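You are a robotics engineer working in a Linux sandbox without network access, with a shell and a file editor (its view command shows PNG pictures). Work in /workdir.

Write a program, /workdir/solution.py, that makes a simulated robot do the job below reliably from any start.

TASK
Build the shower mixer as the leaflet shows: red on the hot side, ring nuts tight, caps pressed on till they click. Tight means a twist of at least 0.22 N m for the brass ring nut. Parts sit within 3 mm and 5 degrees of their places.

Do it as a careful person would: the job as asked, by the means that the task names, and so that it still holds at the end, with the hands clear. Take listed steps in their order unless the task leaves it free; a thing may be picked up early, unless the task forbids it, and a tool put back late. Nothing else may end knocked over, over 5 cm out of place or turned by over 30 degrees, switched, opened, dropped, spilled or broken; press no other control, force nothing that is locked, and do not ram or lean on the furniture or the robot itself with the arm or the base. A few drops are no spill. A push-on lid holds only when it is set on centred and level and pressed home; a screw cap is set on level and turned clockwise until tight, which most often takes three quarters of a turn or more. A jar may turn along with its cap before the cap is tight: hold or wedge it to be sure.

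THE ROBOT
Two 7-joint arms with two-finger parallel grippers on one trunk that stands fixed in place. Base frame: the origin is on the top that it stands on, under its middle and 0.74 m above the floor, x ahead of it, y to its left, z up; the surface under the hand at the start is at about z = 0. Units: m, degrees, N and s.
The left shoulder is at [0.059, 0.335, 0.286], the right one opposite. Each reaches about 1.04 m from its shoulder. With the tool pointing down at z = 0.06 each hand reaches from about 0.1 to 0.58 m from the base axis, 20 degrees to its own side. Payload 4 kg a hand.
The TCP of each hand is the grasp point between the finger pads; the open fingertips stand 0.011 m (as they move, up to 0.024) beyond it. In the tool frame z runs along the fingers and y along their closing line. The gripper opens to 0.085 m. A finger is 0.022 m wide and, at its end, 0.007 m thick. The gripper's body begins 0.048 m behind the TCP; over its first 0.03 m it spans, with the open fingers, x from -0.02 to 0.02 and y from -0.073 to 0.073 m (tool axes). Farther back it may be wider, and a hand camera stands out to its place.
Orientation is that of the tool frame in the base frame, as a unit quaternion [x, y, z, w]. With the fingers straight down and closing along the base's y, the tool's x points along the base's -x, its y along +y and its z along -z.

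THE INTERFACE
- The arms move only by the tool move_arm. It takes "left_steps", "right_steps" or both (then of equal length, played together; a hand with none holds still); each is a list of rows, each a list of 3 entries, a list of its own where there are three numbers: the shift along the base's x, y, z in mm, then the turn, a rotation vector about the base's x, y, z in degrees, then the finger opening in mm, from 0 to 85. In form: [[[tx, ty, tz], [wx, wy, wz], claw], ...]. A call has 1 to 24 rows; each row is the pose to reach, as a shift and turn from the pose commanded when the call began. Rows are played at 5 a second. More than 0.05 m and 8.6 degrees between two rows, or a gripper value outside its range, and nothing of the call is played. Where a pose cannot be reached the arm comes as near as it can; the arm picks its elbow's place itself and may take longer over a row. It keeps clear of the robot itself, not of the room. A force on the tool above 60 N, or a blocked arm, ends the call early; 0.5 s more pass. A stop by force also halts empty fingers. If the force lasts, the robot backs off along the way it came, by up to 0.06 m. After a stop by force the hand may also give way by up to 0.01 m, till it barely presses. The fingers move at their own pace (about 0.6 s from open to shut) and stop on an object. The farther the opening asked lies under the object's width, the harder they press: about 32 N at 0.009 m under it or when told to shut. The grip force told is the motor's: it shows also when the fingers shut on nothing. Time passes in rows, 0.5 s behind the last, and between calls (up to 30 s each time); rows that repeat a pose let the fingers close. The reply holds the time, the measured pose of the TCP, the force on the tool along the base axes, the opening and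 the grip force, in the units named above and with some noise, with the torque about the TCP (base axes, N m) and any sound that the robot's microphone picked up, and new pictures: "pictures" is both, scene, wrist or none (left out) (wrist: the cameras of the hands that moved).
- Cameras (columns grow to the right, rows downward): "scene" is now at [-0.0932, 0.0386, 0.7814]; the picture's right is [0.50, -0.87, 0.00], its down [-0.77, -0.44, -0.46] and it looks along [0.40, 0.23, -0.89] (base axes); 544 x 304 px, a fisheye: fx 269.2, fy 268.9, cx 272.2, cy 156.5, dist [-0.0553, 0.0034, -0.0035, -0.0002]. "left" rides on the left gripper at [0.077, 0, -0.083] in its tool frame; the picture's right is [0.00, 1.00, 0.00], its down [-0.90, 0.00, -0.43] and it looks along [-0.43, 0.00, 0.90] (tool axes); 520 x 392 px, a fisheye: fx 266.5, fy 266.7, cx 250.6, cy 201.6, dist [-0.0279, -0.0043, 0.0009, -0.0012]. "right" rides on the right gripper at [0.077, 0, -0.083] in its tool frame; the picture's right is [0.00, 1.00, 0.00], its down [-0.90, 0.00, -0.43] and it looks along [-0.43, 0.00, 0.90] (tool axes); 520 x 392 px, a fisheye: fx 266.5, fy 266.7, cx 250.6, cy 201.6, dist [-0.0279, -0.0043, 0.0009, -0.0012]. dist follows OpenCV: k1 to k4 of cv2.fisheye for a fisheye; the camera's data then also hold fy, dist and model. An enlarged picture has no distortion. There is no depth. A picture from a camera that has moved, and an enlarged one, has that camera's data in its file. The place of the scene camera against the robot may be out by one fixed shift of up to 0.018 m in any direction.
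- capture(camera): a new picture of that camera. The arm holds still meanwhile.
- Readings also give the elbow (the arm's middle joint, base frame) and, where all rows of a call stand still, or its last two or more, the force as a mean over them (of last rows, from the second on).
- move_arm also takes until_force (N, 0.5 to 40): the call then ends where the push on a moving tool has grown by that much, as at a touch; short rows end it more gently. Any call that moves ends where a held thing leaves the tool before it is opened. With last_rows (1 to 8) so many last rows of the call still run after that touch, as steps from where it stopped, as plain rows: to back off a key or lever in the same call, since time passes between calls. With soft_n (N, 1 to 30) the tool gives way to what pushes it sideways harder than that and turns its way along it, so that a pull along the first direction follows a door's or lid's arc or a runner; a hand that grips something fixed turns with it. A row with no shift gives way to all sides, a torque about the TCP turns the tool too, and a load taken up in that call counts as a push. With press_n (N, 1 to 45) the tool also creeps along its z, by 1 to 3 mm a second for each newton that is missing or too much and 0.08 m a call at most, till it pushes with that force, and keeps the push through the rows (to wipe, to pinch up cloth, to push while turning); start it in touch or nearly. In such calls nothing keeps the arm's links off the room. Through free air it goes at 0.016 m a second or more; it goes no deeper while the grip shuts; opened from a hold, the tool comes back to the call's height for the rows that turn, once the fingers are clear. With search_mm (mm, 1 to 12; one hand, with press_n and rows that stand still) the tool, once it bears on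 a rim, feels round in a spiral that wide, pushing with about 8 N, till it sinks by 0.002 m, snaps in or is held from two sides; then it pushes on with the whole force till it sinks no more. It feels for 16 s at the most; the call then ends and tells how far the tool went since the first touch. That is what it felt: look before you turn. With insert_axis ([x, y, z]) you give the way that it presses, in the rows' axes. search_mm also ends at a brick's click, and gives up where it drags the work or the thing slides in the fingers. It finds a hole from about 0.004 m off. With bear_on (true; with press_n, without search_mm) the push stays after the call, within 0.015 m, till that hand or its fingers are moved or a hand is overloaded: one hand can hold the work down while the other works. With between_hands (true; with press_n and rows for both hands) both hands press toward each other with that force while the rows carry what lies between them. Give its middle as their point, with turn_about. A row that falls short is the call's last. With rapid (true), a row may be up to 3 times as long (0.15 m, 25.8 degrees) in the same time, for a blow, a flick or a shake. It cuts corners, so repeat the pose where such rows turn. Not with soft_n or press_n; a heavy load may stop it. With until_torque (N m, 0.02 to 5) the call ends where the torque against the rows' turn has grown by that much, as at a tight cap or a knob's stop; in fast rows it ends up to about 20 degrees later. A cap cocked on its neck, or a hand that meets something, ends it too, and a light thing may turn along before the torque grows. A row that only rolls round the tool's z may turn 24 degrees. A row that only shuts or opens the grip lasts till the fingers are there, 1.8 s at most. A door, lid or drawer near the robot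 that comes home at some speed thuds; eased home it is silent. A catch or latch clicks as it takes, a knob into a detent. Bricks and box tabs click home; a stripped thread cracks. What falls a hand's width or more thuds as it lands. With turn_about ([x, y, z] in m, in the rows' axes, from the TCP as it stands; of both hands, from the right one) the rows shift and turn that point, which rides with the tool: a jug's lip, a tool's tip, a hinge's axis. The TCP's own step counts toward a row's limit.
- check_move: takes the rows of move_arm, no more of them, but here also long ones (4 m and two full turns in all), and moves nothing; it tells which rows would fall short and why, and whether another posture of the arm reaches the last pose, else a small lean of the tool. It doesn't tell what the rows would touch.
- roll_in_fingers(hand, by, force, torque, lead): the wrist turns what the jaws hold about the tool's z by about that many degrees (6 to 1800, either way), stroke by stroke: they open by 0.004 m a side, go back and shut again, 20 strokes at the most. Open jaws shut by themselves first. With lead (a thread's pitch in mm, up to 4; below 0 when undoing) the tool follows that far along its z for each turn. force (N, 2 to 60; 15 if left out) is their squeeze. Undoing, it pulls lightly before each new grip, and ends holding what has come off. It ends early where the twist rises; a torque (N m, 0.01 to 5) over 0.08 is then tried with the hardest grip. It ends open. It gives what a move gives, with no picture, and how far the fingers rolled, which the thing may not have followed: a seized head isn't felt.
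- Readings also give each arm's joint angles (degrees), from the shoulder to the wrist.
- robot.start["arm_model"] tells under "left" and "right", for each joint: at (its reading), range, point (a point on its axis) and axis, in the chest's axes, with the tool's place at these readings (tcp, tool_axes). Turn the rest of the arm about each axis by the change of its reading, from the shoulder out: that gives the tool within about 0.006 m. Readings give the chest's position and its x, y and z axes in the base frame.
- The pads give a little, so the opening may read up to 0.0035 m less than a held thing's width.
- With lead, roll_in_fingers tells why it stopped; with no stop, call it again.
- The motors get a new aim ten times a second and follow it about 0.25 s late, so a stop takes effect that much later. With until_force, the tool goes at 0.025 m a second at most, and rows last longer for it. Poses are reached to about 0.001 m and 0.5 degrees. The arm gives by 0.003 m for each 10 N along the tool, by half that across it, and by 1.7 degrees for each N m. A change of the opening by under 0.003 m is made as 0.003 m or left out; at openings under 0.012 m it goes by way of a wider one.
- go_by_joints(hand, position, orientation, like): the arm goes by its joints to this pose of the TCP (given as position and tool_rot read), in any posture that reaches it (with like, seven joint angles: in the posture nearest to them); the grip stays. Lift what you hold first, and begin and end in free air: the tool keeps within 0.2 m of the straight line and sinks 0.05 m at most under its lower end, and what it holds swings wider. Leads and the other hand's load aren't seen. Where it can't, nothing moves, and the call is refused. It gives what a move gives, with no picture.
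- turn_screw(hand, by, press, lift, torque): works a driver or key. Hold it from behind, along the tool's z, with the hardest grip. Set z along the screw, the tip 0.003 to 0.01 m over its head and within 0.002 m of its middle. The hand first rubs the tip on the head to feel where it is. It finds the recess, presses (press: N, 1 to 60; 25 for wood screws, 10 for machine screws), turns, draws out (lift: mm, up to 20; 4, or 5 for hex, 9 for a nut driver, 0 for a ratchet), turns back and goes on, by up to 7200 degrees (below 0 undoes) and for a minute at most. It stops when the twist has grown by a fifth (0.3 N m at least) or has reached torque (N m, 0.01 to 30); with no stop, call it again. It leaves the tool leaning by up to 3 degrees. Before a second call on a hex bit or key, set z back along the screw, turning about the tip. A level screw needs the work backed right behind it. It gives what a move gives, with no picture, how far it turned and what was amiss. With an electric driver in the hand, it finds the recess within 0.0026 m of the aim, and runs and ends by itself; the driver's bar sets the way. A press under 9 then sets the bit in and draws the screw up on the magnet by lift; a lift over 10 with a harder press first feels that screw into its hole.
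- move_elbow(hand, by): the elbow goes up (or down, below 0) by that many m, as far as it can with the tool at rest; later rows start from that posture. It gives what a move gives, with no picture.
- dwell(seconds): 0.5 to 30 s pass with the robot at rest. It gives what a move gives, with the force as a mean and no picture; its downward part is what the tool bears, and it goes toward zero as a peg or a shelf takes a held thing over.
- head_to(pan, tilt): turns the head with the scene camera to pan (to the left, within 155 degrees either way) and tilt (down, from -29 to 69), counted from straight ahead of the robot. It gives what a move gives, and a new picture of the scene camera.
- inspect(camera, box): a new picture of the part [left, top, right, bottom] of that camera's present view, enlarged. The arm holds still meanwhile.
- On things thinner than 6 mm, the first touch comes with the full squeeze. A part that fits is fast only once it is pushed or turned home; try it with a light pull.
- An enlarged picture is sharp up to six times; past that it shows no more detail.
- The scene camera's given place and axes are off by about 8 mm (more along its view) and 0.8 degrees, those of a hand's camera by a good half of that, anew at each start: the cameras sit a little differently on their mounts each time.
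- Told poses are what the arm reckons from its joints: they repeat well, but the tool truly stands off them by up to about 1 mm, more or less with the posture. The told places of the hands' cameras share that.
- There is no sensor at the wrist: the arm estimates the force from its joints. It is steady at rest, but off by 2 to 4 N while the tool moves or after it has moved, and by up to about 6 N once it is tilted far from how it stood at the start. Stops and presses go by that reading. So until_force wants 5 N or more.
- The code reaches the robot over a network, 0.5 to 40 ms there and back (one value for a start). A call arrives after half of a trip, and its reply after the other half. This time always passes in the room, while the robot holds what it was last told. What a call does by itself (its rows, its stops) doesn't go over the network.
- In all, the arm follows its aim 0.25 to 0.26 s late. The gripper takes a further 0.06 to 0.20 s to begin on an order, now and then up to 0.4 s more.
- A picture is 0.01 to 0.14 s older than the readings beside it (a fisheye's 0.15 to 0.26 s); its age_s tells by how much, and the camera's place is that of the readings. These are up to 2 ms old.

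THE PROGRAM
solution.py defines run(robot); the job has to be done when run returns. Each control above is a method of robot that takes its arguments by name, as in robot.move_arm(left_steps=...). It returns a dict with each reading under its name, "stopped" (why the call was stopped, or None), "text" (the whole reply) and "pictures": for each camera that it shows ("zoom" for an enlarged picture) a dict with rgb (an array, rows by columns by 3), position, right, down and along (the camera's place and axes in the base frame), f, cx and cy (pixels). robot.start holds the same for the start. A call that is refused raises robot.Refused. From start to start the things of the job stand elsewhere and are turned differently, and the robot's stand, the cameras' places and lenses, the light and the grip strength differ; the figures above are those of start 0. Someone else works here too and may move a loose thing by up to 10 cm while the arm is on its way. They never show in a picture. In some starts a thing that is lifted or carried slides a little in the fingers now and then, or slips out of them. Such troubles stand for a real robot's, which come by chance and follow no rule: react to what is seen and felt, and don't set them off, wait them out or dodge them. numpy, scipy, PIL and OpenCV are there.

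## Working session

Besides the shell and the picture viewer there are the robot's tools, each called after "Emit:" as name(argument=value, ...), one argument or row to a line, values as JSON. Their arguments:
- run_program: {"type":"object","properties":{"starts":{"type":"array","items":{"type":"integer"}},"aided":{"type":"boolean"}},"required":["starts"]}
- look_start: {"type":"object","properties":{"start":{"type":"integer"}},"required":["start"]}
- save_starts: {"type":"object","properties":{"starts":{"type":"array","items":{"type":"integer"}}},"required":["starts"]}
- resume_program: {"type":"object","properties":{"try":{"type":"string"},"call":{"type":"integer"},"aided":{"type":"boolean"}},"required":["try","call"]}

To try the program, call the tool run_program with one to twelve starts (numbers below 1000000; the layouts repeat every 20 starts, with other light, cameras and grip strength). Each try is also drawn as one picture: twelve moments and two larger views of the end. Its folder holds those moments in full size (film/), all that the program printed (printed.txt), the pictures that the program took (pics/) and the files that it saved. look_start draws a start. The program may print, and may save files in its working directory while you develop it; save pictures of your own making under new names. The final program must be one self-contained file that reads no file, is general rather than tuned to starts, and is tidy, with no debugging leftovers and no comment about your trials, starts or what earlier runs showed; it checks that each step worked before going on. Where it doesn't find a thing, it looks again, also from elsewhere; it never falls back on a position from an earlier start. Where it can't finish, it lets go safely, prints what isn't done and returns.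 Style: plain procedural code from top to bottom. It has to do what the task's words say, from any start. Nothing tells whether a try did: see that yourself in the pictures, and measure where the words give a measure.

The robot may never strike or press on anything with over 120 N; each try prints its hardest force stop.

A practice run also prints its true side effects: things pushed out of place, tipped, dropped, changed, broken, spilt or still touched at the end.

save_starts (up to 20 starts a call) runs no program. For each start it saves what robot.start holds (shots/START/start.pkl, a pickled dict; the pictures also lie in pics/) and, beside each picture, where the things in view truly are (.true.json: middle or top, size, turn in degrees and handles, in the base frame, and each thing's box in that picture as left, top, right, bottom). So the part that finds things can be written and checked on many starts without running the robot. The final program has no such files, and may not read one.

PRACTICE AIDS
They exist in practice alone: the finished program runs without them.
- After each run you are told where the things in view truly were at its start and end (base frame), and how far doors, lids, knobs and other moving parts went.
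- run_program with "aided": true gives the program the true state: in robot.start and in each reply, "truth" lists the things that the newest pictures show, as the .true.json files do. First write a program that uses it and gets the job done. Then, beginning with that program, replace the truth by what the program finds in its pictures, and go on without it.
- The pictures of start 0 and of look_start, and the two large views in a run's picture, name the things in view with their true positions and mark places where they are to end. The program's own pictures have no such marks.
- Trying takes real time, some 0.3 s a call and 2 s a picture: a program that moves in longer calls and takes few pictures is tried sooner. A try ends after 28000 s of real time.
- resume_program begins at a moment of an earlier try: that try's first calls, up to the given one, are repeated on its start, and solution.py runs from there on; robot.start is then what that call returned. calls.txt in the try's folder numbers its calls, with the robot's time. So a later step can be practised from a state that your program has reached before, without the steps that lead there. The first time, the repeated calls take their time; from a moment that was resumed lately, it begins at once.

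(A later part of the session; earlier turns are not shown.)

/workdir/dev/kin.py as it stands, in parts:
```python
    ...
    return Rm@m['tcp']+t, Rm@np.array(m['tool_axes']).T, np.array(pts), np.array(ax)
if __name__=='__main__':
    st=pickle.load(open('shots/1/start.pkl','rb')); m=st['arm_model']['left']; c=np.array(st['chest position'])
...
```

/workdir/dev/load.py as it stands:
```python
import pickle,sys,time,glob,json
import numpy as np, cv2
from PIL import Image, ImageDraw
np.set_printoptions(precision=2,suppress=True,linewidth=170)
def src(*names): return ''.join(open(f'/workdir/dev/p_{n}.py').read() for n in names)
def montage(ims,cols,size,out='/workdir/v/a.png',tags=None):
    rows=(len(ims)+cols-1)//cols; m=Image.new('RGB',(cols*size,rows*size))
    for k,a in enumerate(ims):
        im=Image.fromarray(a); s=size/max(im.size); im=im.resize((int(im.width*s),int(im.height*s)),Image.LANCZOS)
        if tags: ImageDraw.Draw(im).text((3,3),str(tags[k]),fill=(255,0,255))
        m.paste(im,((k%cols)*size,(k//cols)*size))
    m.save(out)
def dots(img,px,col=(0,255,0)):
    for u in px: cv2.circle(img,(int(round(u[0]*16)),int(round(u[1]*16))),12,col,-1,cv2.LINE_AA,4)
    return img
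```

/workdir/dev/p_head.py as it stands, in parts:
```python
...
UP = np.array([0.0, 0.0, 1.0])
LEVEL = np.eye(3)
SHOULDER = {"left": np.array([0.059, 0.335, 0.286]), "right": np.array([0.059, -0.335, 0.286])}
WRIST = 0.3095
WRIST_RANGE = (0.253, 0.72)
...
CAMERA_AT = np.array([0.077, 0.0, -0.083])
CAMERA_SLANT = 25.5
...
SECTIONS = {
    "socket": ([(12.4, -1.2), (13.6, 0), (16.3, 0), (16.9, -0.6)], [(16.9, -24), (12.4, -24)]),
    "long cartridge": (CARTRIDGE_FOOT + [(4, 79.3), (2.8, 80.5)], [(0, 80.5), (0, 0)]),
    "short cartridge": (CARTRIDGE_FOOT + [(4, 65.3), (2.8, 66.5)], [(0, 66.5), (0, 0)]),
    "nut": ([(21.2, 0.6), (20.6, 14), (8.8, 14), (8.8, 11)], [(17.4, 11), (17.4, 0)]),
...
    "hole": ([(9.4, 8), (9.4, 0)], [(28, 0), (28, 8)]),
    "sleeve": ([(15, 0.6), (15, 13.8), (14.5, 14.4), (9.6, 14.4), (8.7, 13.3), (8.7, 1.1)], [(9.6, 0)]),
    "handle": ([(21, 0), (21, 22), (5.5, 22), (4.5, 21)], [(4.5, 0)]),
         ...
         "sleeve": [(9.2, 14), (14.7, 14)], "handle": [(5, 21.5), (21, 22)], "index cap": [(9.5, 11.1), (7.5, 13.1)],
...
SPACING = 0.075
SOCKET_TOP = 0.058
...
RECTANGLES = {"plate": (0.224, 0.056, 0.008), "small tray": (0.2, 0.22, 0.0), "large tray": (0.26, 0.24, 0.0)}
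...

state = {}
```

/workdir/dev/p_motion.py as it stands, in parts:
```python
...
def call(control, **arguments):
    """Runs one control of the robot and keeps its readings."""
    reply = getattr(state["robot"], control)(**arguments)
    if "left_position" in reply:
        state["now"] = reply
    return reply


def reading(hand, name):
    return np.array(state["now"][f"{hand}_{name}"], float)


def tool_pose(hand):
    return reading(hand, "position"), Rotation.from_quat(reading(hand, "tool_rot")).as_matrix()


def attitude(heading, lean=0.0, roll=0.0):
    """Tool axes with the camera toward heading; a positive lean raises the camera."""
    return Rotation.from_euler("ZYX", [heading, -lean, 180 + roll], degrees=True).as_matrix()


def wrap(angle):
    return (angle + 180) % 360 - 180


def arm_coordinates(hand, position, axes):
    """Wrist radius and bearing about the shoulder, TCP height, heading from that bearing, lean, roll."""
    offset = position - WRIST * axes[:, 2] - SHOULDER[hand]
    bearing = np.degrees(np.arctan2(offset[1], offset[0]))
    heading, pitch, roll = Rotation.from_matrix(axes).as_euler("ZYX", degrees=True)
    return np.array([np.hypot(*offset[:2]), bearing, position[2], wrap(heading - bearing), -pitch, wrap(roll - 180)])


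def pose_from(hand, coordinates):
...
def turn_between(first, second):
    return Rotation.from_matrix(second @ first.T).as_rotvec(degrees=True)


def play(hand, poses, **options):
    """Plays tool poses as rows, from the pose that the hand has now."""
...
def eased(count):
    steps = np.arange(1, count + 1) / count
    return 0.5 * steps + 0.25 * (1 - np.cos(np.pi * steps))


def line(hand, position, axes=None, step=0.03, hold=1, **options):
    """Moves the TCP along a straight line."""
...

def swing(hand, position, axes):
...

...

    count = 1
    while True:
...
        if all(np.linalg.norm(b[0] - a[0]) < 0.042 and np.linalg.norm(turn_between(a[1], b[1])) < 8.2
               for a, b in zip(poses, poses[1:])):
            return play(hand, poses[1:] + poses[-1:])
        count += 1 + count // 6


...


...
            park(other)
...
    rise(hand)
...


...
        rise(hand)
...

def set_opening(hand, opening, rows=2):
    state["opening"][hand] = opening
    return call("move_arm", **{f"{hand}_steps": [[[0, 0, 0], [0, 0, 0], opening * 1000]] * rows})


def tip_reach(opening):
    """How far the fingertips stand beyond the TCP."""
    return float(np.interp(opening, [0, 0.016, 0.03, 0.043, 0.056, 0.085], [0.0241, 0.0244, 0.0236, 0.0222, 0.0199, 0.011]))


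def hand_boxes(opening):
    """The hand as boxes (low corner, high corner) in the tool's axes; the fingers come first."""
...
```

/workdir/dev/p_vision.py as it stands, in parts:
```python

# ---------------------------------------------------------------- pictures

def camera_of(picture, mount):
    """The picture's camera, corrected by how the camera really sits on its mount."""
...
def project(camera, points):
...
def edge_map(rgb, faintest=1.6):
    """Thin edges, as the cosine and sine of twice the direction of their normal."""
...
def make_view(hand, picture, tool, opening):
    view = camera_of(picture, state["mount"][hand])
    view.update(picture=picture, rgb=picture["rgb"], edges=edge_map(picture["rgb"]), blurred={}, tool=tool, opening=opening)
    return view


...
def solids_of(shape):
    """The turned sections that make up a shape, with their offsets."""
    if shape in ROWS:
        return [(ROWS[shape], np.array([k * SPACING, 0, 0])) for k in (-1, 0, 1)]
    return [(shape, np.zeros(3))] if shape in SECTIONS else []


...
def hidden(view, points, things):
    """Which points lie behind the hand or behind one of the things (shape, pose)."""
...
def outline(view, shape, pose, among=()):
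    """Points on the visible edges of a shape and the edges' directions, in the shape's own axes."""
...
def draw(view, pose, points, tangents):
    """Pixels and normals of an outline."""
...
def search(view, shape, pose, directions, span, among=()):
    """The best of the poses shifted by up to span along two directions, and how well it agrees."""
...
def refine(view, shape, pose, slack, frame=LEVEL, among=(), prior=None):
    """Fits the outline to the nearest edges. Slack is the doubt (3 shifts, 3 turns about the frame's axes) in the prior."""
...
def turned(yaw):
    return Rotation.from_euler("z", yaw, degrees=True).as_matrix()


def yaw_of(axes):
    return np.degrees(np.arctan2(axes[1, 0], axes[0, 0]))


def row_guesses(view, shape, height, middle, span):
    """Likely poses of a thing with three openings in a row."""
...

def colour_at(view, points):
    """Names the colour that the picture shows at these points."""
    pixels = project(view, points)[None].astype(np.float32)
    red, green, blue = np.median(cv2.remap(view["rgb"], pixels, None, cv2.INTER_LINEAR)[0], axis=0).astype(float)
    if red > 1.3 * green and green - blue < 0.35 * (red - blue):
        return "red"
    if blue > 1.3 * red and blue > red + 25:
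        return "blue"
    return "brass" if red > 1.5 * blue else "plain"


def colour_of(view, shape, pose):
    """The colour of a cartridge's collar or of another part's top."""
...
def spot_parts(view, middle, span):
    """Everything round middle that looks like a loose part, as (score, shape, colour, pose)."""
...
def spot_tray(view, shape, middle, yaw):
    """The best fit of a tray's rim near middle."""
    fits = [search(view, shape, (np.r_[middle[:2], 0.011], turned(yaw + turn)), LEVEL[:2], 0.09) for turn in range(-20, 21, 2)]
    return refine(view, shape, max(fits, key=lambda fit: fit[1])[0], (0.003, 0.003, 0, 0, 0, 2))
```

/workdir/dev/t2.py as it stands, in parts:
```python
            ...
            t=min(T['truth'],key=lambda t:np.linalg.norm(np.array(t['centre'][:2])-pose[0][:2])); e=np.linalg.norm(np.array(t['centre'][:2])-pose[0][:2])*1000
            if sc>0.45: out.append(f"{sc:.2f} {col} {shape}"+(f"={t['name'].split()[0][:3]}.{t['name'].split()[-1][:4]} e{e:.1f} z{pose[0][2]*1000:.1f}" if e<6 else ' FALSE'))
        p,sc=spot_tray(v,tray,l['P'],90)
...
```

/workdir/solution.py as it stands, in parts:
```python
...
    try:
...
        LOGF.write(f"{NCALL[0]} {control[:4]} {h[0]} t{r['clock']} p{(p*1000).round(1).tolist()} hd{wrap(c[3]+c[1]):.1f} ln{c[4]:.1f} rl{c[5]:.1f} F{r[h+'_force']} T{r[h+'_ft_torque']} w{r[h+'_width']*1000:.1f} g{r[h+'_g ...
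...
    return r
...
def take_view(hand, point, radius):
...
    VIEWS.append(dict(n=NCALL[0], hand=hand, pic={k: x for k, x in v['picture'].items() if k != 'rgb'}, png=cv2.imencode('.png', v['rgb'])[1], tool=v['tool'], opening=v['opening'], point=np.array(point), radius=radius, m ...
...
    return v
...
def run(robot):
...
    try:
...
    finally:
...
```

```bash
cd /workdir && python3 - <<'E'
import re
h=open('dev/p_head.py').read()
h=h.replace('''WRIST_RANGE = (0.253, 0.72)
''','''WRIST_RANGE = (0.253, 0.72)
CRUISE = 0.19
''')
h=h.replace('''    "hole": ([(9.4, 8), (9.4, 0)], [(28, 0), (28, 8)]),
''','''    "holder": ([(16.4, 0), (16.4, 8), (13.6, 8), (13.6, 0)], []),
    "hole": ([(9.4, 8), (9.4, 0)], [(28, 0), (28, 8)]),
''')
h=h.replace('''"diverter cap": [(15, 22.3), (12.9, 24.4)]}''','''"diverter cap": [(15, 22.3), (12.9, 24.4)], "holder": [(13.6, 8), (16.4, 8)]}''')
h=h.replace('''
state = {}
''','''TRAY_FLOOR, TRAY_RIM, PLATE_RAILS = 0.004, 0.012, 0.011
COLOURS = {"long cartridge": ("red", "blue"), "short cartridge": ("plain",), "nut": ("brass",), "index cap": ("red", "blue")}
# For each part (m): the width gripped, the fingertips' height over its foot, and its foot's height once it is in place.
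HANDLING = {"long cartridge": (0.016, 0.027, 0.036), "short cartridge": (0.016, 0.027, 0.036), "nut": (0.043, 0.003, 0.0476),
            "plate": (0.056, -0.002, 0.0616), "sleeve": (0.03, 0.003, 0.0696), "handle": (0.043, 0.006, 0.0865),
            "index cap": (0.019, 0.0025, 0.1085), "diverter cap": (0.03, 0.006, 0.0865)}
HOT, MIDDLE, COLD = 1, 0, -1
LEAFLET = [("red cartridge", "long cartridge", "red", HOT), ("white cartridge", "short cartridge", "plain", MIDDLE),
           ("blue cartridge", "long cartridge", "blue", COLD), ("hot ring nut", "nut", "brass", HOT),
           ("middle ring nut", "nut", "brass", MIDDLE), ("cold ring nut", "nut", "brass", COLD),
           ("cover plate", "plate", "plain", MIDDLE), ("hot sleeve", "sleeve", "plain", HOT),
           ("cold sleeve", "sleeve", "plain", COLD), ("hot handle", "handle", "plain", HOT),
           ("cold handle", "handle", "plain", COLD), ("red index cap", "index cap", "red", HOT),
           ("blue index cap", "index cap", "blue", COLD), ("diverter cap", "diverter cap", "plain", MIDDLE)]

state = {}
''')
open('dev/p_head.py','w').write(h)
m=open('dev/p_motion.py').read()
a=m.index('def swing'); b=m.index('def set_opening')
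m=m[:a]+'''def swing(hand, position, axes):
    """Moves past the shoulder, turning the wrist the way that its last joint allows."""
    ends = [arm_coordinates(hand, *tool_pose(hand)), arm_coordinates(hand, position, axes)]
    wrists = [end[0] * np.exp(1j * np.radians(end[1])) for end in ends]

    def pose_at(share):
        wrist = wrists[0] + share * (wrists[1] - wrists[0])
        radius = max(abs(wrist), min(ends[0][0], ends[1][0], 0.27))
        return pose_from(hand, np.r_[radius, np.angle(wrist, deg=True), (ends[0] + share * (ends[1] - ends[0]))[2:]])

    count = 1
    while True:
        poses = [pose_at(share) for share in np.r_[0, eased(count)]]
        if all(np.linalg.norm(b[0] - a[0]) < 0.042 and np.linalg.norm(turn_between(a[1], b[1])) < 8.2
               for a, b in zip(poses, poses[1:])):
            return play(hand, poses[1:] + poses[-1:])
        count += 1 + count // 6


def rise(hand, height=CRUISE):
    position = reading(hand, "position")
    if position[2] < height - 0.003:
        line(hand, np.r_[position[:2], height], step=0.025, hold=0)


def travel(hand, position, axes):
    """Goes to a pose high over the bench, with the other hand out of the way."""
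    for other in SHOULDER:
        if other != hand:
            park(other)
    state["parked"].discard(hand)
    rise(hand)
    return swing(hand, position, axes)


def park(hand):
    if hand not in state["parked"]:
        side = np.sign(SHOULDER[hand][1])
        rise(hand)
        swing(hand, SHOULDER[hand] + [0.26, 0.27 * side, 0.06], attitude(20 * side))
        state["parked"].add(hand)


def reachable(hand, position, axes):
    distance = np.linalg.norm(position - WRIST * axes[:, 2] - SHOULDER[hand])
    return WRIST_RANGE[0] < distance < WRIST_RANGE[1] and abs(arm_coordinates(hand, position, axes)[3]) < 152


'''+m[b:]
open('dev/p_motion.py','w').write(m)
E
cat > dev/p_bench.py <<'E'


# ---------------------------------------------------------------- finding things

def look_down(hand, point, radius, heading=0.0):
    """A picture from high above the point."""
    axes = attitude(heading, -8)
    travel(hand, np.r_[point[:2] + 0.1 * axes[:2, 0], 0.42] - axes @ CAMERA_AT, axes)
    return take_view(hand, np.r_[point[:2], 0.02], radius)


def find_body():
    """Finds the three sockets, and the hot side by the red cap on the pipe's end."""
    for middle in ([0.29, 0.16], [0.29, -0.05], [0.29, 0.37], [0.37, 0.16]):
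        middle = np.r_[middle, SOCKET_TOP]
        view = look_down("left", middle, 0.22)
        fits = [refine(view, "body", guess, (0.003, 0.003, 0.008, 0, 0, 2))
                for guess in row_guesses(view, "body", SOCKET_TOP, middle, 0.22)]
        (position, axes), score = max(fits, key=lambda fit: fit[1])
        for turn in (0, 180):
            turned_axes = turned(yaw_of(axes) + turn)
            ends = [colour_at(view, position + np.array([[side * x, 0, -0.016] for x in (0.106, 0.108, 0.11)]) @ turned_axes.T)
                    for side in (HOT, COLD)]
            note("body", position, yaw_of(turned_axes), score, ends)  #D
            if score > 0.5 and ends == ["red", "blue"]:
                state["body"] = (np.r_[position[:2], SOCKET_TOP], turned_axes)
                return True
    return False


def calibrate(hand):
    """Looks at the body from five sides to learn how the camera sits on the hand, and just where the body is."""
    body = state["body"]
    bearing = np.degrees(np.arctan2(*(body[0] - SHOULDER[hand])[1::-1]))
    sights = []
    for heading, lean, distance in ((125, 12, 0.19), (65, 0, 0.27), (5, -8, 0.19), (-60, 0, 0.27), (-125, 12, 0.19)):
        axes = attitude(bearing + heading, lean)
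        ray = attitude(bearing + heading, lean - 13.5)[:, 2]
        travel(hand, body[0] - distance * ray - axes @ CAMERA_AT, axes)
        view = take_view(hand, body[0], 0.11)
        fits = [refine(view, "body", search(view, "body", (body[0] + depth * ray, body[1]), LEVEL[:2], 0.02)[0],
                       (0.005, 0.005, 0.008, 1, 1, 2)) for depth in (-0.008, 0, 0.008)]
        pose, score = max(fits, key=lambda fit: fit[1])
        note("cal", hand, (pose[0] - body[0]) * 1000, yaw_of(pose[1]), score)  #D
        if score > 0.5:
            sights.append((view["picture"], (pose[0] - view["origin"]) @ view["axes"], pose[1][:, 0] @ view["axes"]))

    def errors(x):
        found = [x[:3] / 0.02, x[3:6] / 0.03]
        for picture, middle, along in sights:
            camera = camera_of(picture, x[:6])
            found.append((camera["origin"] + camera["axes"] @ middle - np.r_[x[6:8], SOCKET_TOP]) / 0.00025)
            found.append((camera["axes"] @ along - [np.cos(x[8]), np.sin(x[8]), 0]) / 0.0012)
        return np.concatenate(found)

    fit = least_squares(errors, np.r_[np.zeros(6), body[0][:2], np.radians(yaw_of(body[1]))], x_scale=0.001)
    note("mount", hand, fit.x[:3] * 1000, np.degrees(fit.x[3:6]), fit.x[6:8] * 1000, np.degrees(fit.x[8]), np.abs(fit.fun).max())  #D
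    state["mount"][hand] = fit.x[:6]
    state["body"] = (np.r_[fit.x[6:8], SOCKET_TOP], turned(np.degrees(fit.x[8])))
    return len(sights) >= 4 and np.sqrt(np.mean(fit.fun ** 2)) < 4


def socket_at(socket, height):
    position, axes = state["body"]
    return np.r_[(position + socket * SPACING * axes[:, 0])[:2], height]


def ground_at(position):
    """The height of the tray's floor or of the bench at this place."""
    for shape, (middle, axes) in state["trays"].items():
        if (np.abs((position - middle) @ axes)[:2] < np.array(RECTANGLES[shape][:2]) / 2).all():
            return TRAY_FLOOR
    return 0.0


def scan(view, middle, span):
    """Renews the list of loose parts round middle from one picture."""
    found = []
    for score, shape, colour, pose in sorted(spot_parts(view, middle, span), key=lambda part: -part[0]):
        along, across, _ = (pose[0] - state["body"][0]) @ state["body"][1]
        if score < 0.75 or colour not in COLOURS.get(shape, ("plain",)) or (abs(along) < 0.125 and abs(across) < 0.03):
            continue
        part = {"shape": shape, "colour": colour, "pose": pose, "score": score}
        if not any(overlap(part, other) for other in found):
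            found.append(part)
    for old in state["loose"]:
        spot = old["pose"][0][None] + 0.015 * UP
        pixel = project(view, spot)[0]
        in_view = (np.abs(spot[0] - middle)[:2] < span - 0.03).all() and (pixel > 40).all() and \
            (pixel < np.array(view["rgb"].shape[1::-1]) - 40).all() and not hidden(view, spot, state["built"])[0]
        if not in_view and not any(overlap(old, part) for part in found):
            found.append(old)
    state["loose"] = found
    note("scan", [(p["colour"], p["shape"], (p["pose"][0] * 1000).round(1).tolist(), round(p["score"], 2)) for p in found])  #D


def overlap(first, second):
    """Whether two finds claim the same room."""
    first, second = sorted((first, second), key=lambda part: part["shape"] != "plate")
    offset = (second["pose"][0] - first["pose"][0]) @ first["pose"][1]
    if first["shape"] == "plate":
        return abs(offset[0]) < 0.112 and abs(offset[1]) < 0.028
    shapes = first["shape"] + second["shape"]
    return np.hypot(*offset[:2]) < 0.02 and not ("holder" in shapes and "cartridge" in shapes)


def survey():
    """Looks over both sides of the body for the trays and the parts."""
    position, axes = state["body"]
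    for side in (0.27, 0.0, -0.29):
        middle = position + [-0.02, side, 0]
        view = look_down("left", middle, 0.21)
        if side:
            fits = {shape: spot_tray(view, shape, middle, 90) for shape in ("small tray", "large tray")}
            shape = max(fits, key=lambda name: fits[name][1])
            note("tray", shape, fits[shape][0][0], yaw_of(fits[shape][0][1]), [f[1] for f in fits.values()])  #D
            if fits[shape][1] > 0.4:
                state["trays"][shape] = fits[shape][0]
        scan(view, middle, 0.2)


def locate(view, shape, pose, span, slack, frame=LEVEL, among=()):
    """Searches for a shape near a pose and fits it."""
    start = search(view, shape, pose, frame.T[:2], span, among)[0]
    return refine(view, shape, start, slack, frame, among, prior=start)


# ---------------------------------------------------------------- choosing a grip

def surface(shape):
    """Points on the outside of a thing, in its own axes."""
    if shape in RECTANGLES:
        length, width, height = RECTANGLES[shape]
        x, y = np.meshgrid(np.linspace(-1, 1, 57), np.linspace(-1, 1, 57))
        edge = np.maximum(np.abs(x), np.abs(y)) == 1
        return np.c_[x[edge] * length / 2, y[edge] * width / 2, np.full(edge.sum(), height + 0.001)]
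    if shape == "body":
        pipe = [[x, y, -0.012] for x in np.arange(-0.11, 0.111, 0.005) for y in (-0.012, 0.012)]
        stub = [[x, y, -0.014] for y in np.arange(-0.045, 0.046, 0.005) for x in (-0.008, 0.008)]
        return np.concatenate([pipe, stub] + [surface(name) + offset for name, offset in solids_of(shape)])
    corners = np.array(SECTIONS[shape][0]) / 1000
    rings = [first + share * (last - first) for first, last in zip(corners, corners[1:])
             for share in np.linspace(0, 1, int(np.linalg.norm(last - first) / 0.012) + 2)]
    angle = np.linspace(0, 2 * np.pi, 16, endpoint=False)
    return np.concatenate([np.c_[radius * np.cos(angle), radius * np.sin(angle), 0 * angle + height] for radius, height in rings])


def obstacles(near, without):
    """The things round a place as sets of points. All behind the kit counts as taken by the leaflet."""
    things = [(part["shape"], part["pose"]) for part in state["loose"] if part is not without]
    things += [("body", state["body"]), *state["trays"].items(), *state["built"]]
    clouds = [position + surface(shape) @ axes.T for shape, (position, axes) in things]
    y, z = (grid.ravel() for grid in np.meshgrid(near[1] + np.arange(-0.14, 0.14, 0.01), np.arange(0, 0.27, 0.01)))
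    clouds.append(np.c_[state["body"][0][0] + 0.118 + 0.5 * z, y, z])
    clouds = [cloud[np.linalg.norm((cloud - near)[:, :2], axis=1) < np.clip(0.06 + cloud[:, 2] - near[2], 0.06, 0.17)]
              for cloud in clouds]
    return [cloud for cloud in clouds if len(cloud)]


def crowding(position, axes, opening, clouds):
    """Grows as the hand in this pose comes near the things; above 100 it would touch one."""
    if not clouds:
        return 0.0
    local = ((np.concatenate(clouds) - position) @ axes).astype(np.float32)
    boxes = np.array(hand_boxes(opening), np.float32)
    outside = np.maximum(np.maximum(boxes[:, :1] - local, local - boxes[:, 1:]), 0)
    gaps = np.sqrt((outside ** 2).sum(2).min(0))
    gaps = np.minimum.reduceat(gaps, np.cumsum([0] + [len(cloud) for cloud in clouds[:-1]]))
    return float(np.sum(40 * np.exp(-gaps / 0.004) + 100 * (gaps < 0.001)))


def grip_pose(shape, foot, heading, lean):
    """The tool's pose for holding an upright part whose foot is here."""
    width, lowest, _ = HANDLING[shape]
    axes, slope = attitude(heading, lean), np.sin(np.radians(lean))
    contact = foot + (lowest + (0.011 - 0.012 * slope) * slope) * UP
    return contact - axes @ [-0.012 * slope, 0, tip_reach(width)], axes


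def best_heading(hand, shape, pose, lean, clouds):
    """The cost and the heading of the freest grip with this lean."""
    headings = yaw_of(pose[1]) + (np.array([0, 180]) if shape == "plate" else np.arange(0, 360, 7.5))
    choices = [(np.inf, 0.0)]
    for heading in headings:
        position, axes = grip_pose(shape, pose[0], heading, lean)
        if reachable(hand, position - 0.004 * UP, axes) and reachable(hand, np.r_[position[:2], CRUISE], axes):
            twist = arm_coordinates(hand, position, axes)[3]
            choices.append((crowding(position, axes, HANDLING[shape][0] + 0.01, clouds) + (twist / 150) ** 2, heading))
    return min(choices)


def plan_grip(part, seat):
    """The hand, its lean, and its headings at the part and at the part's place."""
    shape = part["shape"]
    here, there = obstacles(part["pose"][0], part), obstacles(seat[0], part)
    plans = []
    for hand in SHOULDER:
        for lean in range(0, 41, 5):
            if plans and min(plans)[0] < 0.3 * lean:
                break
            (first, pick), (second, place) = best_heading(hand, shape, part["pose"], lean, here), best_heading(hand, shape, seat, lean, there)
            plans.append((first + second + 0.3 * lean + (hand in state["parked"]), hand, lean, pick, place))
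    note("plan", shape, part["pose"][0], sorted(plans)[:2])  #D
    return min(plans)
E
cat > dev/build.sh <<'E'
#!/bin/bash
# build.sh [final | dev <extra files>]
cd /workdir/dev
if [ "$1" = final ]; then cat p_head.py p_motion.py p_vision.py p_bench.py p_task.py | grep -v '#D$' > ../solution.py
else shift; cat p_head.py p_motion.py p_vision.py p_bench.py p_task.py d_log.py "$@" > ../solution.py; fi
python3 -m py_compile ../solution.py && wc -l ../solution.py
E
chmod +x dev/build.sh
cat > dev/d_log.py <<'E'


# ---- development only
import pickle, time, traceback
np.set_printoptions(precision=4, suppress=True, linewidth=200)
LOGF = open('log.txt', 'w'); VIEWS = []; NCALL = [0]
def fmt(a):
    if isinstance(a, (float, np.floating)): return f"{a:.4g}"
    if isinstance(a, np.ndarray): return '[' + ' '.join(f"{v:.4g}" if abs(v) > 5e-5 else '0' for v in a.ravel()) + ']'
    if isinstance(a, (list, tuple)): return '(' + ', '.join(fmt(v) for v in a) + ')'
    return str(a)
def note(*a):
    LOGF.write('# ' + ' '.join(fmt(v) for v in a) + '\n'); LOGF.flush()
_call = call
def call(control, **k):
    try:
        r = _call(control, **k)
    except Exception as e:
        note('REFUSED', control, e); raise
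    NCALL[0] += 1
    h = k.get('hand') or k.get('camera') or ('left' if 'left_steps' in k else 'right')
    if control != 'inspect' and h + '_position' in r:
        p, a = tool_pose(h); c = arm_coordinates(h, p, a)
        o = {n: v for n, v in k.items() if 'steps' not in n and n != 'hand'}
        extra = [l for l in r['text'].split('\n') if l.strip() and not l.startswith(('left_', 'right_', 'clock', 'chest', 'head pan', 'left joints allow', 'right joints allow'))]
        LOGF.write(f"{NCALL[0]} {control[:4]} {h[0]} t{r['clock']} p{(p*1000).round(1).tolist()} hd{wrap(c[3]+c[1]):.1f} ln{c[4]:.1f} rl{c[5]:.1f} F{r[h+'_force']} T{r[h+'_ft_torque']} w{r[h+'_width']*1000:.1f} g{r[h+'_grasp_force']} j{[round(v) for v in r[h+'_joint angles']]} {o or ''} {'>> ' + ' | '.join(extra) if extra else ''}\n".replace(', ', ' '))
        LOGF.flush()
    return r
_take_view = take_view
def take_view(hand, point, radius):
    v = _take_view(hand, point, radius)
    VIEWS.append(dict(n=NCALL[0], hand=hand, pic={k: x for k, x in v['picture'].items() if k != 'rgb'}, png=cv2.imencode('.png', v['rgb'])[1], tool=v['tool'], opening=v['opening'], point=np.array(point), radius=radius, mount=state['mount'][hand].copy(), fits=[], built=list(state['built'])))
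    v['log'] = VIEWS[-1]
    LOGF.write(f"{NCALL[0]} view {len(VIEWS)-1}\n")
    return v
def mark(view, shape, pose, score):
    view['log']['fits'].append((shape, pose, score))
CK = {}
def checkpoint(tag):
    CK[tag] = pickle.dumps(dict({k: v for k, v in state.items() if k not in ('robot', 'now', 'masks', 'start')}, ncall=NCALL[0],
        start={k: (v if k != 'pictures' else {h: dict(p, rgb=p['rgb'].shape) for h, p in v.items()}) for k, v in state['start'].items() if k not in ('truth', 'arm_model')}))
    note('CHECKPOINT', tag, NCALL[0])
def restore(robot, blob):
    s = pickle.loads(blob); NCALL[0] = s.pop('ncall')
    for p in s['start']['pictures'].values(): p['rgb'] = np.zeros(p['rgb'], np.uint8)
    state.update(s); state['robot'] = robot; state['now'] = robot.start
_run = run
def run(robot):
    t = time.process_time()
    try:
        (globals().get('experiment') or _run)(robot)
    except Exception:
        note(traceback.format_exc()); print(traceback.format_exc()[-600:])
    finally:
        note('cpu', time.process_time() - t)
        pickle.dump(dict(views=VIEWS, ck=CK), open('log.pkl', 'wb'))
E
cat > dev/p_task.py <<'E'


# ---------------------------------------------------------------- the work

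def height_of(shape):
    return 0.008 if shape == "plate" else max(height for _, height in SECTIONS[shape][0]) / 1000


def radius_of(shape):
    return 0.115 if shape == "plate" else max(max(radius for radius, _ in SECTIONS[shape][0]) / 1000, height_of(shape) / 2)


def sight_part(hand, part, span):
    """Takes a close look at a loose part and renews its pose."""
    shape, (position, axes) = part["shape"], part["pose"]
    if shape != "plate":
        position = np.r_[position[:2], ground_at(position)]
    view = take_view(hand, position + height_of(shape) / 2 * UP, radius_of(shape) + span + 0.008)
    pose, score = locate(view, shape, (position, axes), span, (0.002, 0.002, 0.001, 0, 0, 2 * (shape == "plate")))
    mark(view, shape, pose, score)  #D
    note("sight", shape, pose[0] * 1000, (pose[0] - position) * 1000, score, colour_of(view, shape, pose) if shape != "plate" else yaw_of(pose[1]))  #D
    if score > 0.45:
        part["pose"] = pose
    return score > 0.45


def pick(hand, part, heading, lean):
    """Grips a loose part, looking again on the way down. Gives its pose in the tool's axes."""
    shape = part["shape"]
    width = HANDLING[shape][0]
    turn = heading - yaw_of(part["pose"][1])
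    state["opening"][hand] = width + 0.01
    position, axes = grip_pose(shape, part["pose"][0], heading, lean)
    travel(hand, np.r_[position[:2], CRUISE], axes)
    if not sight_part(hand, part, 0.012):
        return None
    position, axes = grip_pose(shape, part["pose"][0], yaw_of(part["pose"][1]) + turn, lean)
    above = height_of(shape) - HANDLING[shape][1] + 0.012
    line(hand, position + above * UP, axes)
    if not sight_part(hand, part, 0.004):
        return None
    position, axes = grip_pose(shape, part["pose"][0], yaw_of(part["pose"][1]) + turn, lean)
    line(hand, position + (above - 0.006) * UP, axes)
    if line(hand, position, axes, step=0.005, until_force=7)["stopped"]:
        return None
    set_opening(hand, max(width - 0.012, 0))
    if abs(reading(hand, "width") - width + 0.001) > 0.003:
        set_opening(hand, width + 0.01)
        return None
    position, axes = tool_pose(hand)
    return (part["pose"][0] - position) @ axes * [1, 0, 1], axes.T @ part["pose"][1]


def held_pose(hand, grip):
    position, axes = tool_pose(hand)
    return position + axes @ grip[0], axes @ grip[1]


def tool_for(grip, pose):
    """The tool's pose that gives the held part this pose."""
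    axes = pose[1] @ grip[1].T
    return pose[0] - axes @ grip[0], axes


def sight_held(hand, view, shape, grip):
    """Measures how a part sits in the fingers."""
    position, axes = tool_pose(hand)
    pose, score = locate(view, shape, held_pose(hand, grip), 0.004, (0.002, 0.001, 0.002, 1, 4, 1.0 * (shape == "plate")), axes)
    mark(view, shape, pose, score)  #D
    note("held", shape, ((pose[0] - position) @ axes - grip[0]) * 1000, turn_between(held_pose(hand, grip)[1], pose[1]) @ axes, score)  #D
    return ((pose[0] - position) @ axes, axes.T @ pose[1]), score


def begin(robot):
    state.update(robot=robot, start=robot.start, now=robot.start, parked=set(), trays={}, loose=[], built=[],
                 mount={hand: np.zeros(6) for hand in SHOULDER}, opening={hand: 0.085 for hand in SHOULDER})


def run(robot):
    pass
E
cat > dev/e5.py <<'E'
def hover(step):
    name, shape, colour, socket = LEAFLET[step]
    seat = (socket_at(socket, HANDLING[shape][2]), state['body'][1])
    part = max((p for p in state['loose'] if (p['shape'], p['colour']) == (shape, colour)), key=lambda p: p['score'])
    cost, hand, lean, heading, place = plan_grip(part, seat)
    grip = pick(hand, part, heading, lean)
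    state['loose'] = [p for p in state['loose'] if p is not part]
    target = 'socket' if 'cartridge' in shape else 'short cartridge' if socket == MIDDLE else 'long cartridge'
    tp = (socket_at(socket, SOCKET_TOP if target == 'socket' else 0.036), LEVEL)
    top = tp[0][2] + height_of('long cartridge' if shape == 'plate' else target)
    axes = attitude(place, lean) @ grip[1]
    p, a = tool_for(grip, (np.r_[seat[0][:2], top + 0.012], axes))
    travel(hand, np.r_[p[:2], CRUISE], a)
    line(hand, p, a)
    view = take_view(hand, np.r_[seat[0][:2], top + 0.01], radius_of(shape) + 0.02)
    grip, score = sight_held(hand, view, shape, grip)
    found, sc = locate(view, target, tp, 0.003, (0.002, 0.002, 0.0003, 0, 0, 0), among=[(shape, held_pose(hand, grip)), ('body', state['body']), *state['built']])
    mark(view, target, found, sc); note('target', (found[0] - tp[0]) * 1000, sc)
    return hand, grip, np.r_[found[0][:2], seat[0][2]], axes, top

def experiment(robot):
    begin(robot)
    find_body(); calibrate('right'); calibrate('left'); survey(); checkpoint('survey')
    for step in range(3):
        shape = LEAFLET[step][1]
        hand, grip, seat, axes, top = hover(step)
        line(hand, *tool_for(grip, (np.r_[seat[:2], top + 0.003], axes)))
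        line(hand, *tool_for(grip, (seat - 0.003 * UP, axes)), step=0.004, until_force=8)
        note('foot', held_pose(hand, grip)[0] * 1000)
        play(hand, [tool_pose(hand)] * 10, press_n=20, insert_axis=[0, 0, -1])
        note('foot', held_pose(hand, grip)[0] * 1000)
        call('dwell', seconds=0.5)
        note('foot', held_pose(hand, grip)[0] * 1000)
        set_opening(hand, HANDLING[shape][0] + 0.012)
        rise(hand, 0.15)
        view = take_view(hand, seat + 0.04 * UP, 0.05)
        found, sc = locate(view, shape, (seat, LEVEL), 0.003, (0.002, 0.002, 0.003, 1, 1, 0), among=[('body', state['body']), *state['built']])
        mark(view, shape, found, sc); note('check', (found[0] - seat) * 1000, sc)
        state['built'].append((shape, (seat, LEVEL)))
        checkpoint(f's{step}')
E
dev/build.sh dev e5.py
```

```text
880 ../solution.py
```

Emit:
run_program(
  starts=[17],
)

```text
start 17: the program ran to its end; ended at 25 s after 11 calls; force stops 0; side effects: none; picture: runs/008_start17/film.png
truly, at the start (base frame, m): red mixer cartridge middle [0.35, 0.38, 0.044], turned -90.0 degrees; white mixer cartridge middle [0.403, 0.355, 0.033], turned 169.0 degrees; blue mixer cartridge middle [0.35, 0.44, 0.044], turned -90.0 degrees; chrome cover plate middle [0.35, -0.17, 0.015], turned -90.0 degrees; chrome sleeve middle [0.278, -0.1, 0.011], turned -90.0 degrees; black fluted handle middle [0.21, -0.095, 0.015], turned -90.0 degrees; chrome sleeve middle [0.278, -0.17, 0.011], turned -90.0 degrees; black fluted handle middle [0.21, -0.175, 0.015], turned -90.0 degrees; brass ring nut middle [0.278, 0.447, 0.011], turned -90.0 degrees; brass ring nut middle [0.278, 0.38, 0.011], turned -90.0 degrees; brass ring nut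 middle [0.278, 0.312, 0.011], turned -90.0 degrees; red index cap middle [0.212, 0.345, 0.011], turned -90.0 degrees; blue index cap middle [0.212, 0.415, 0.011], turned -90.0 degrees; chrome diverter cap middle [0.24, -0.25, 0.016], turned -90.0 degrees; shower mixer leaflet middle [0.541, 0.092, 0.133], turned -90.0 degrees; shower mixer body middle [0.31, 0.12, 0.029], turned -90.0 degrees
truly, at the end (base frame, m): red mixer cartridge middle [0.35, 0.38, 0.044], turned -90.0 degrees; white mixer cartridge middle [0.403, 0.355, 0.033], turned 169.0 degrees; blue mixer cartridge middle [0.35, 0.44, 0.044], turned -90.0 degrees; chrome cover plate middle [0.35, -0.17, 0.015], turned -90.0 degrees; chrome sleeve middle [0.278, -0.1, 0.011], turned -90.0 degrees; black fluted handle middle [0.21, -0.095, 0.015], turned -90.0 degrees; chrome sleeve middle [0.278, -0.17, 0.011], turned -90.0 degrees; black fluted handle middle [0.21, -0.175, 0.015], turned -90.0 degrees; brass ring nut middle [0.278, 0.447, 0.011], turned -90.0 degrees; brass ring nut middle [0.278, 0.38, 0.011], turned -90.0 degrees; brass ring nut middle [0.278, 0.312, 0.011], turned -90.0 degrees; red index cap middle [0.212, 0.345, 0.011], turned -90.0 degrees; blue index cap middle [0.212, 0.415, 0.011], turned -90.0 degrees; chrome diverter cap middle [0.24, -0.25, 0.016], turned -90.0 degrees; shower mixer leaflet middle [0.541, 0.092, 0.133], turned -90.0 degrees; shower mixer body middle [0.31, 0.12, 0.029], turned -90.0 degrees
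Traceback (most recent call last):
  File "solution.py", line 835, in run
    (globals().get('experiment') or _run)(robot)
    ~~~~~~~~~~~~~~~~~~~~~~~~~~~~~~~~~~~~~^^^^^^^
  File "solution.py", line 863, in experiment
    find_body(); calibrate('right'); calibrate('left'); survey(); checkpoint('survey')
                 ~~~~~~~~~^^^^^^^^^
  File "solution.py", line 533, in calibrate
    body = state["body"]
           ~~~~~^^^^^^^^
KeyError: 'body'
```

```bash
cd /workdir && cut -c1-250 runs/008_start17/log.txt | head -30; cat > dev/lv.py <<'E'
# lv.py run_dir view_indices... : montage of logged views with fits
import sys; sys.path.insert(0,'/workdir/dev')
from load import *
exec(src('head','motion','vision'))
def load_view(l):
    state['mount']={l['hand']:l['mount']}
    v=make_view(l['hand'],dict(l['pic'],rgb=cv2.imdecode(l['png'],1)),l['tool'],l['opening']); v['log']={'fits':[]}
    return v
if __name__=='__main__':
    args=[a for a in sys.argv[1:] if not a.startswith('-')]; raw='-r' in sys.argv
    ims=[];tags=[]
    for a in args:
        if not a.replace(':','').isdigit(): V=pickle.load(open(f'/workdir/runs/{a}/log.pkl','rb'))['views']; d=a; continue
        for k in (range(*map(int,a.split(':'))) if ':' in a else [int(a)]):
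            if k>=len(V): break
            l=V[k]; v=load_view(l); im=v['rgb'].copy()
            for (shape,pose,sc),col in zip([] if raw else l['fits'],[(0,255,0),(255,0,255),(0,255,255),(255,128,0)]*9):
                px=draw(v,pose,*outline(v,shape,pose,[(s,p) for s,p,_ in l['fits'] if p is not pose]+l['built']))[0]
                dots(im,px[::2],col)
            ims.append(im); tags.append(f"{d} {k} "+' '.join(f"{sc:.2f}" for _,_,sc in l['fits']))
    n=len(ims); cols=1 if n==1 else 2 if n in(2,4) else 3 if n<=6 else 4
    montage(ims,cols,520 if n<=4 else 450 if n<=6 else 350,tags=tags)
E
python3 dev/lv.py 008_start17 0
```

```text
1 move r t5.5 p[337.2 -414.4 333.4] hd43.7 ln0.2 rl0.2 F[1.5 1.1 1.0] T[-0.06 0.14 -0.06] w85.2 g0.0 j[12 -4 28 105 2 78 59]  
2 move r t8.8 p[319.5 -605.6 345.4] hd-19.7 ln-0.0 rl0.0 F[0.4 0.8 0.2] T[-0.12 0.03 0.08] w85.2 g0.1 j[-6 11 50 90 -9 82 38]  
3 move l t14.1 p[328.2 210.5 348.4] hd32.3 ln-6.6 rl-0.0 F[1.6 0.0 -0.6] T[0.09 0.47 -0.09] w85.2 g0.0 j[19 1 0 99 -5 85 -50]  
4 move l t16.2 p[301.2 159.9 348.5] hd0.1 ln-8.1 rl-0.1 F[1.6 -0.6 -0.3] T[0.0 0.43 -0.17] w85.2 g0.1 j[24 3 -6 96 -4 88 -31]  
5 view 0
# body [0.3145 0.1159 0.05722] 90.38 0.799 (brass, plain)
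# body [0.3145 0.1159 0.05722] -89.62 0.799 (plain, brass)
6 move l t18.7 p[301.3 -49.9 348.2] hd0.1 ln-7.8 rl0.0 F[0.8 -0.9 0.5] T[0.07 0.35 -0.14] w85.2 g0.0 j[44 23 -14 71 -1 91 -58]  
7 view 1
# body [0.313 0.1151 0.05716] 90.39 0.8057 (plain, brass)
# body [0.313 0.1151 0.05716] -89.61 0.8057 (brass, plain)
8 move l t22.6 p[301.0 370.4 348.6] hd-0.2 ln-8.1 rl-0.0 F[0.7 -1.5 0.1] T[0.23 0.01 -0.12] w85.2 g0.1 j[4 -3 11 103 2 89 8]  
9 view 2
# body [0.3604 0.322 0.05345] 49.58 0.3827 (brass, plain)
# body [0.3604 0.322 0.05345] -130.4 0.3827 (plain, brass)
10 move l t25.1 p[381.7 159.9 348.4] hd0.2 ln-8.0 rl0.0 F[0.2 0.8 -0.1] T[-0.32 0.25 -0.06] w85.2 g0.0 j[22 13 -4 85 -3 90 -26]  
11 view 3
# body [0.3147 0.1153 0.05723] 90.26 0.7963 (brass, plain)
# body [0.3147 0.1153 0.05723] -89.74 0.7963 (plain, brass)
# Traceback (most recent call last):
  File "solution.py", line 835, in run
    (globals().get('experiment') or _run)(robot)
    ~~~~~~~~~~~~~~~~~~~~~~~~~~~~~~~~~~~~~^^^^^^^
  File "solution.py", line 863, in experiment
    find_body(); calibrate('right'); calibrate('left'); survey(); checkpoint('survey')
                 ~~~~~~~~~^^^^^^^^^
  File "solution.py", line 533, in calibrate
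    body = state["body"]
           ~~~~~^^^^^^^^
KeyError: 'body'
```

View /workdir/v/a.png

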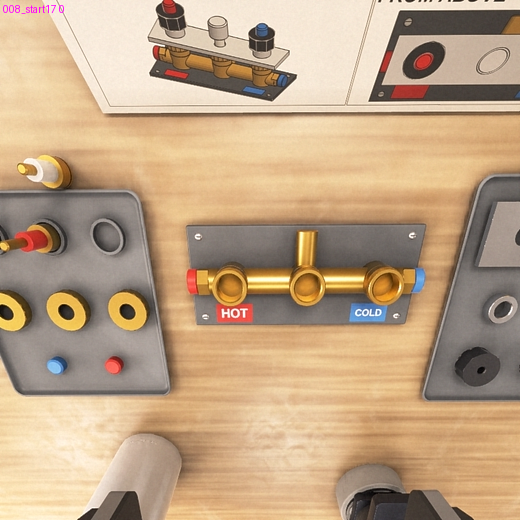

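```bash
cd /workdir && cat > dev/t3.py <<'E'
import sys; sys.path.insert(0,'dev')
from lv import *
V=pickle.load(open('runs/008_start17/log.pkl','rb'))['views']
views=[(load_view(V[0]),np.array([0.3145,0.1159,0.0]),None)]
for s in (0,11,13,14):
    L=pickle.load(open(f'runs/007_start{s}/log.pkl','rb')); state['mount']={'left':np.load(f'dev/mount{s}.npy')[:6]}
    l=[l for l in L if l['tag']=='survey'][1]
    views.append((make_view('left',l['pic'],l['tool'],l['opening']),L[-1]['B']*[1,1,0],L))
ims=[]
def col(v,P): 
    return np.median(cv2.remap(v['rgb'],project(v,np.array(P))[None].astype(np.float32),None,cv2.INTER_LINEAR)[0],axis=0)
for v,B,L in views:
    x,y=np.meshgrid(np.arange(0.07,-0.07,-0.0005),np.arange(0.14,-0.14,-0.0005),indexing='ij')
    for z in (0.004,0.03):
        ims.append(cv2.remap(v['rgb'],project(v,B+np.dstack([x,y,0*x+z])).astype(np.float32),None,cv2.INTER_LINEAR))
    g=col(v,[B+[0.035,y,0.004] for y in (-0.08,-0.06,-0.04,0.04,0.06,0.08)])
    print('base',g,g/g.mean(),'wood',col(v,[B+[0.08,y,0] for y in (-0.08,-0.06,-0.04,0.04,0.06,0.08)])/g*g.mean())
montage(ims[:6],2,560)
E
python3 dev/t3.py
```

```text
base [124.5 116.5 111. ] [1.06 0.99 0.95] wood [218.17 194.88 151.16]
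base [146. 146. 144.] [1.   1.   0.99] wood [253.84 249.85 194.79]
base [88.  86.5 85.5] [1.02 1.   0.99] wood [177.27 147.78 113.53]
base [115. 130. 141.] [0.89 1.01 1.1 ] wood [246.14 214.28 167.91]
base [108.5 106.  107.5] [1.01 0.99 1.  ] wood [207.25 182.26 140.28]
```

View /workdir/v/a.png

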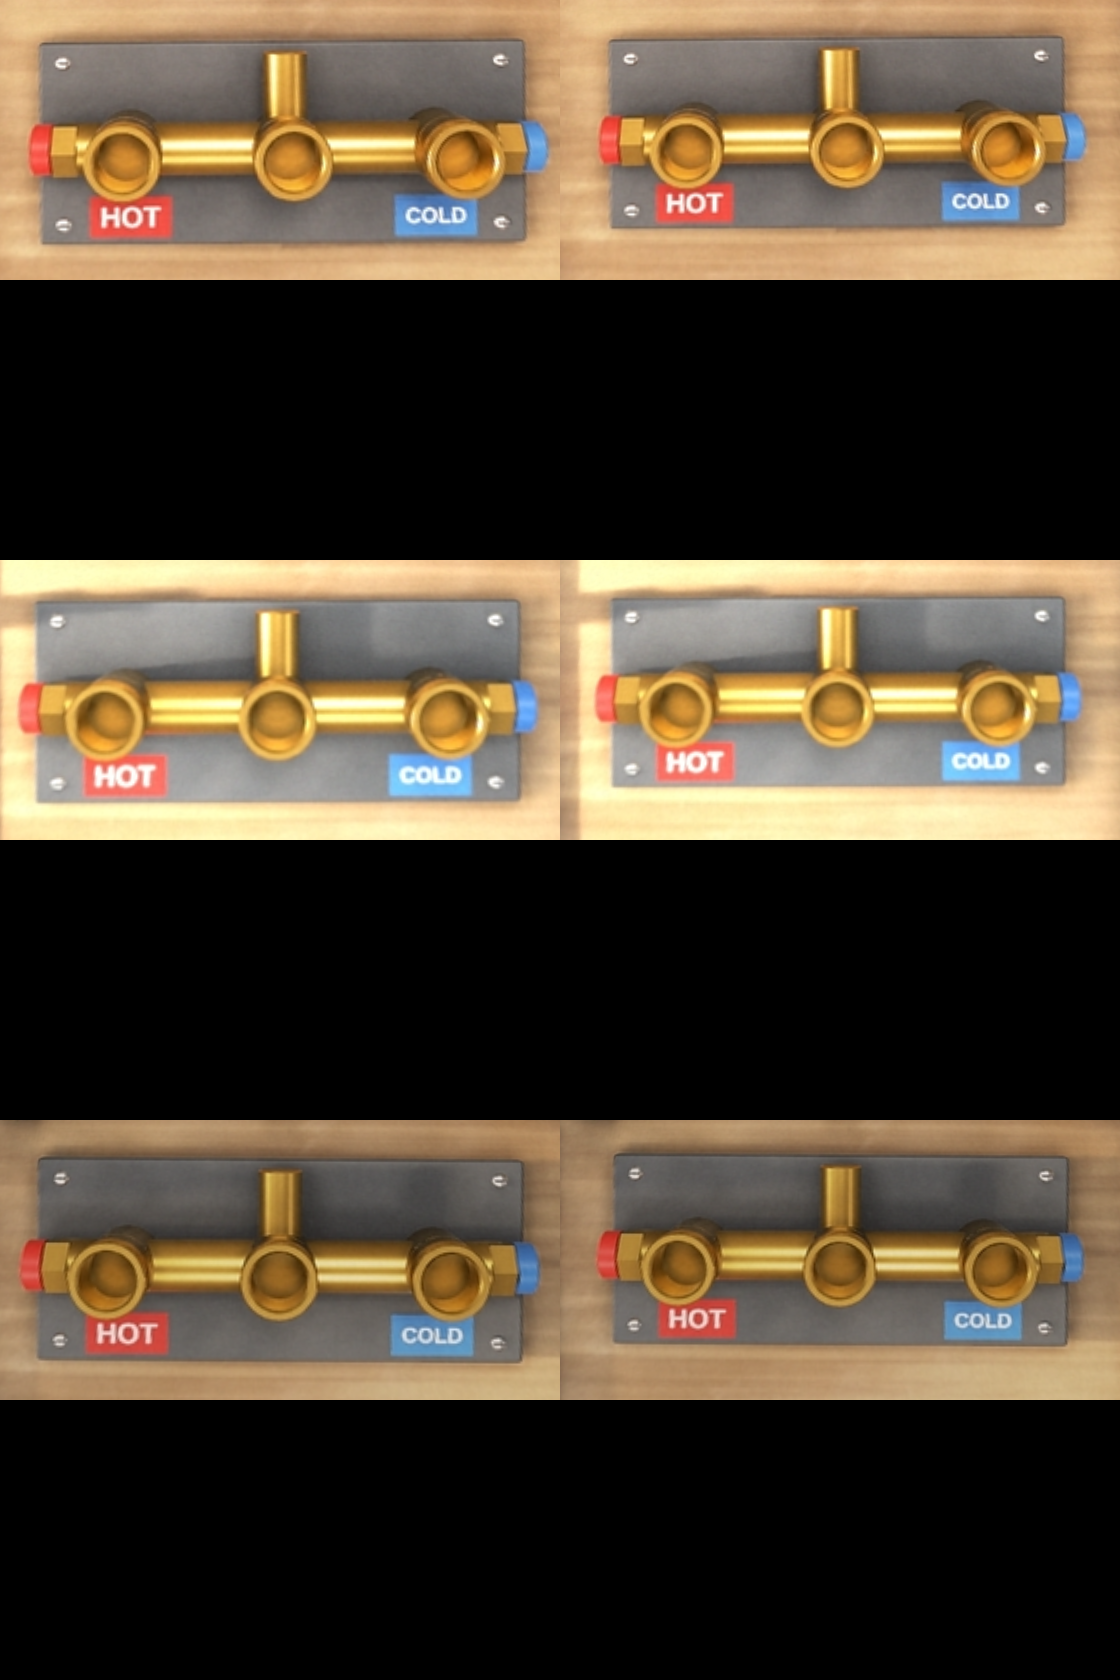

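```bash
cd /workdir && python3 - <<'E'
v=open('dev/p_vision.py').read()
v=v.replace('''    view.update(picture=picture, rgb=picture["rgb"], edges=edge_map(picture["rgb"]), blurred={}, tool=tool, opening=opening)
''','''    view.update(picture=picture, rgb=picture["rgb"], edges=edge_map(picture["rgb"]), blurred={}, hand=hand, tool=tool, opening=opening)
''')
v=v.replace('''def colour_at(view, points):
    """Names the colour that the picture shows at these points."""
    pixels = project(view, points)[None].astype(np.float32)
    red, green, blue = np.median(cv2.remap(view["rgb"], pixels, None, cv2.INTER_LINEAR)[0], axis=0).astype(float)
''','''def tint_at(view, points):
    pixels = project(view, np.asarray(points))[None].astype(np.float32)
    return np.median(cv2.remap(view["rgb"], pixels, None, cv2.INTER_LINEAR)[0], axis=0).astype(float)


def colour_at(view, points):
    """Names the colour that the picture shows at these points."""
    red, green, blue = tint_at(view, points) / state["grey"][view["hand"]]
''')
open('dev/p_vision.py','w').write(v)
b=open('dev/p_bench.py').read()
b=b.replace("[[side * x, 0, -0.016] for x in (0.106, 0.108, 0.11)]","[[side * x, 0, -0.022] for x in (0.113, 0.115, 0.117)]")
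b=b.replace('''            sights.append((view["picture"], (pose[0] - view["origin"]) @ view["axes"], pose[1][:, 0] @ view["axes"]))
''','''            sights.append((view["picture"], (pose[0] - view["origin"]) @ view["axes"], pose[1][:, 0] @ view["axes"]))
            grey = tint_at(view, [pose[0] + pose[1] @ [x, y, -0.054] for x in (-0.04, -0.03, 0.03, 0.04) for y in (-0.04, 0.04)])
            state["grey"][hand] = grey / grey.mean()
''')
open('dev/p_bench.py','w').write(b)
t=open('dev/p_task.py').read()
t=t.replace('''                 mount={hand: np.zeros(6) for hand in SHOULDER}, opening={hand: 0.085 for hand in SHOULDER})''','''                 mount={hand: np.zeros(6) for hand in SHOULDER}, grey={hand: np.ones(3) for hand in SHOULDER},
                 opening={hand: 0.085 for hand in SHOULDER})''')
open('dev/p_task.py','w').write(t)
d=open('dev/d_log.py').read()
d=d.replace("mount=state['mount'][hand].copy(),","mount=state['mount'][hand].copy(), grey=state['grey'][hand].copy(),")
open('dev/d_log.py','w').write(d)
l=open('dev/lv.py').read()
l=l.replace("state['mount']={l['hand']:l['mount']}","state['mount']={l['hand']:l['mount']}; state['grey']={l['hand']:l.get('grey',np.ones(3))}")
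open('dev/lv.py','w').write(l)
l=open('dev/load.py').read()
l=l.replace("rows=(len(ims)+cols-1)//cols; m=Image.new('RGB',(cols*size,rows*size))","rows=(len(ims)+cols-1)//cols; H=max(int(a.shape[0]*size/max(a.shape[:2])) for a in ims); m=Image.new('RGB',(cols*size,rows*H))").replace("(k//cols)*size))","(k//cols)*H))")
open('dev/load.py','w').write(l)
E
dev/build.sh dev e5.py
```

```text
887 ../solution.py
```

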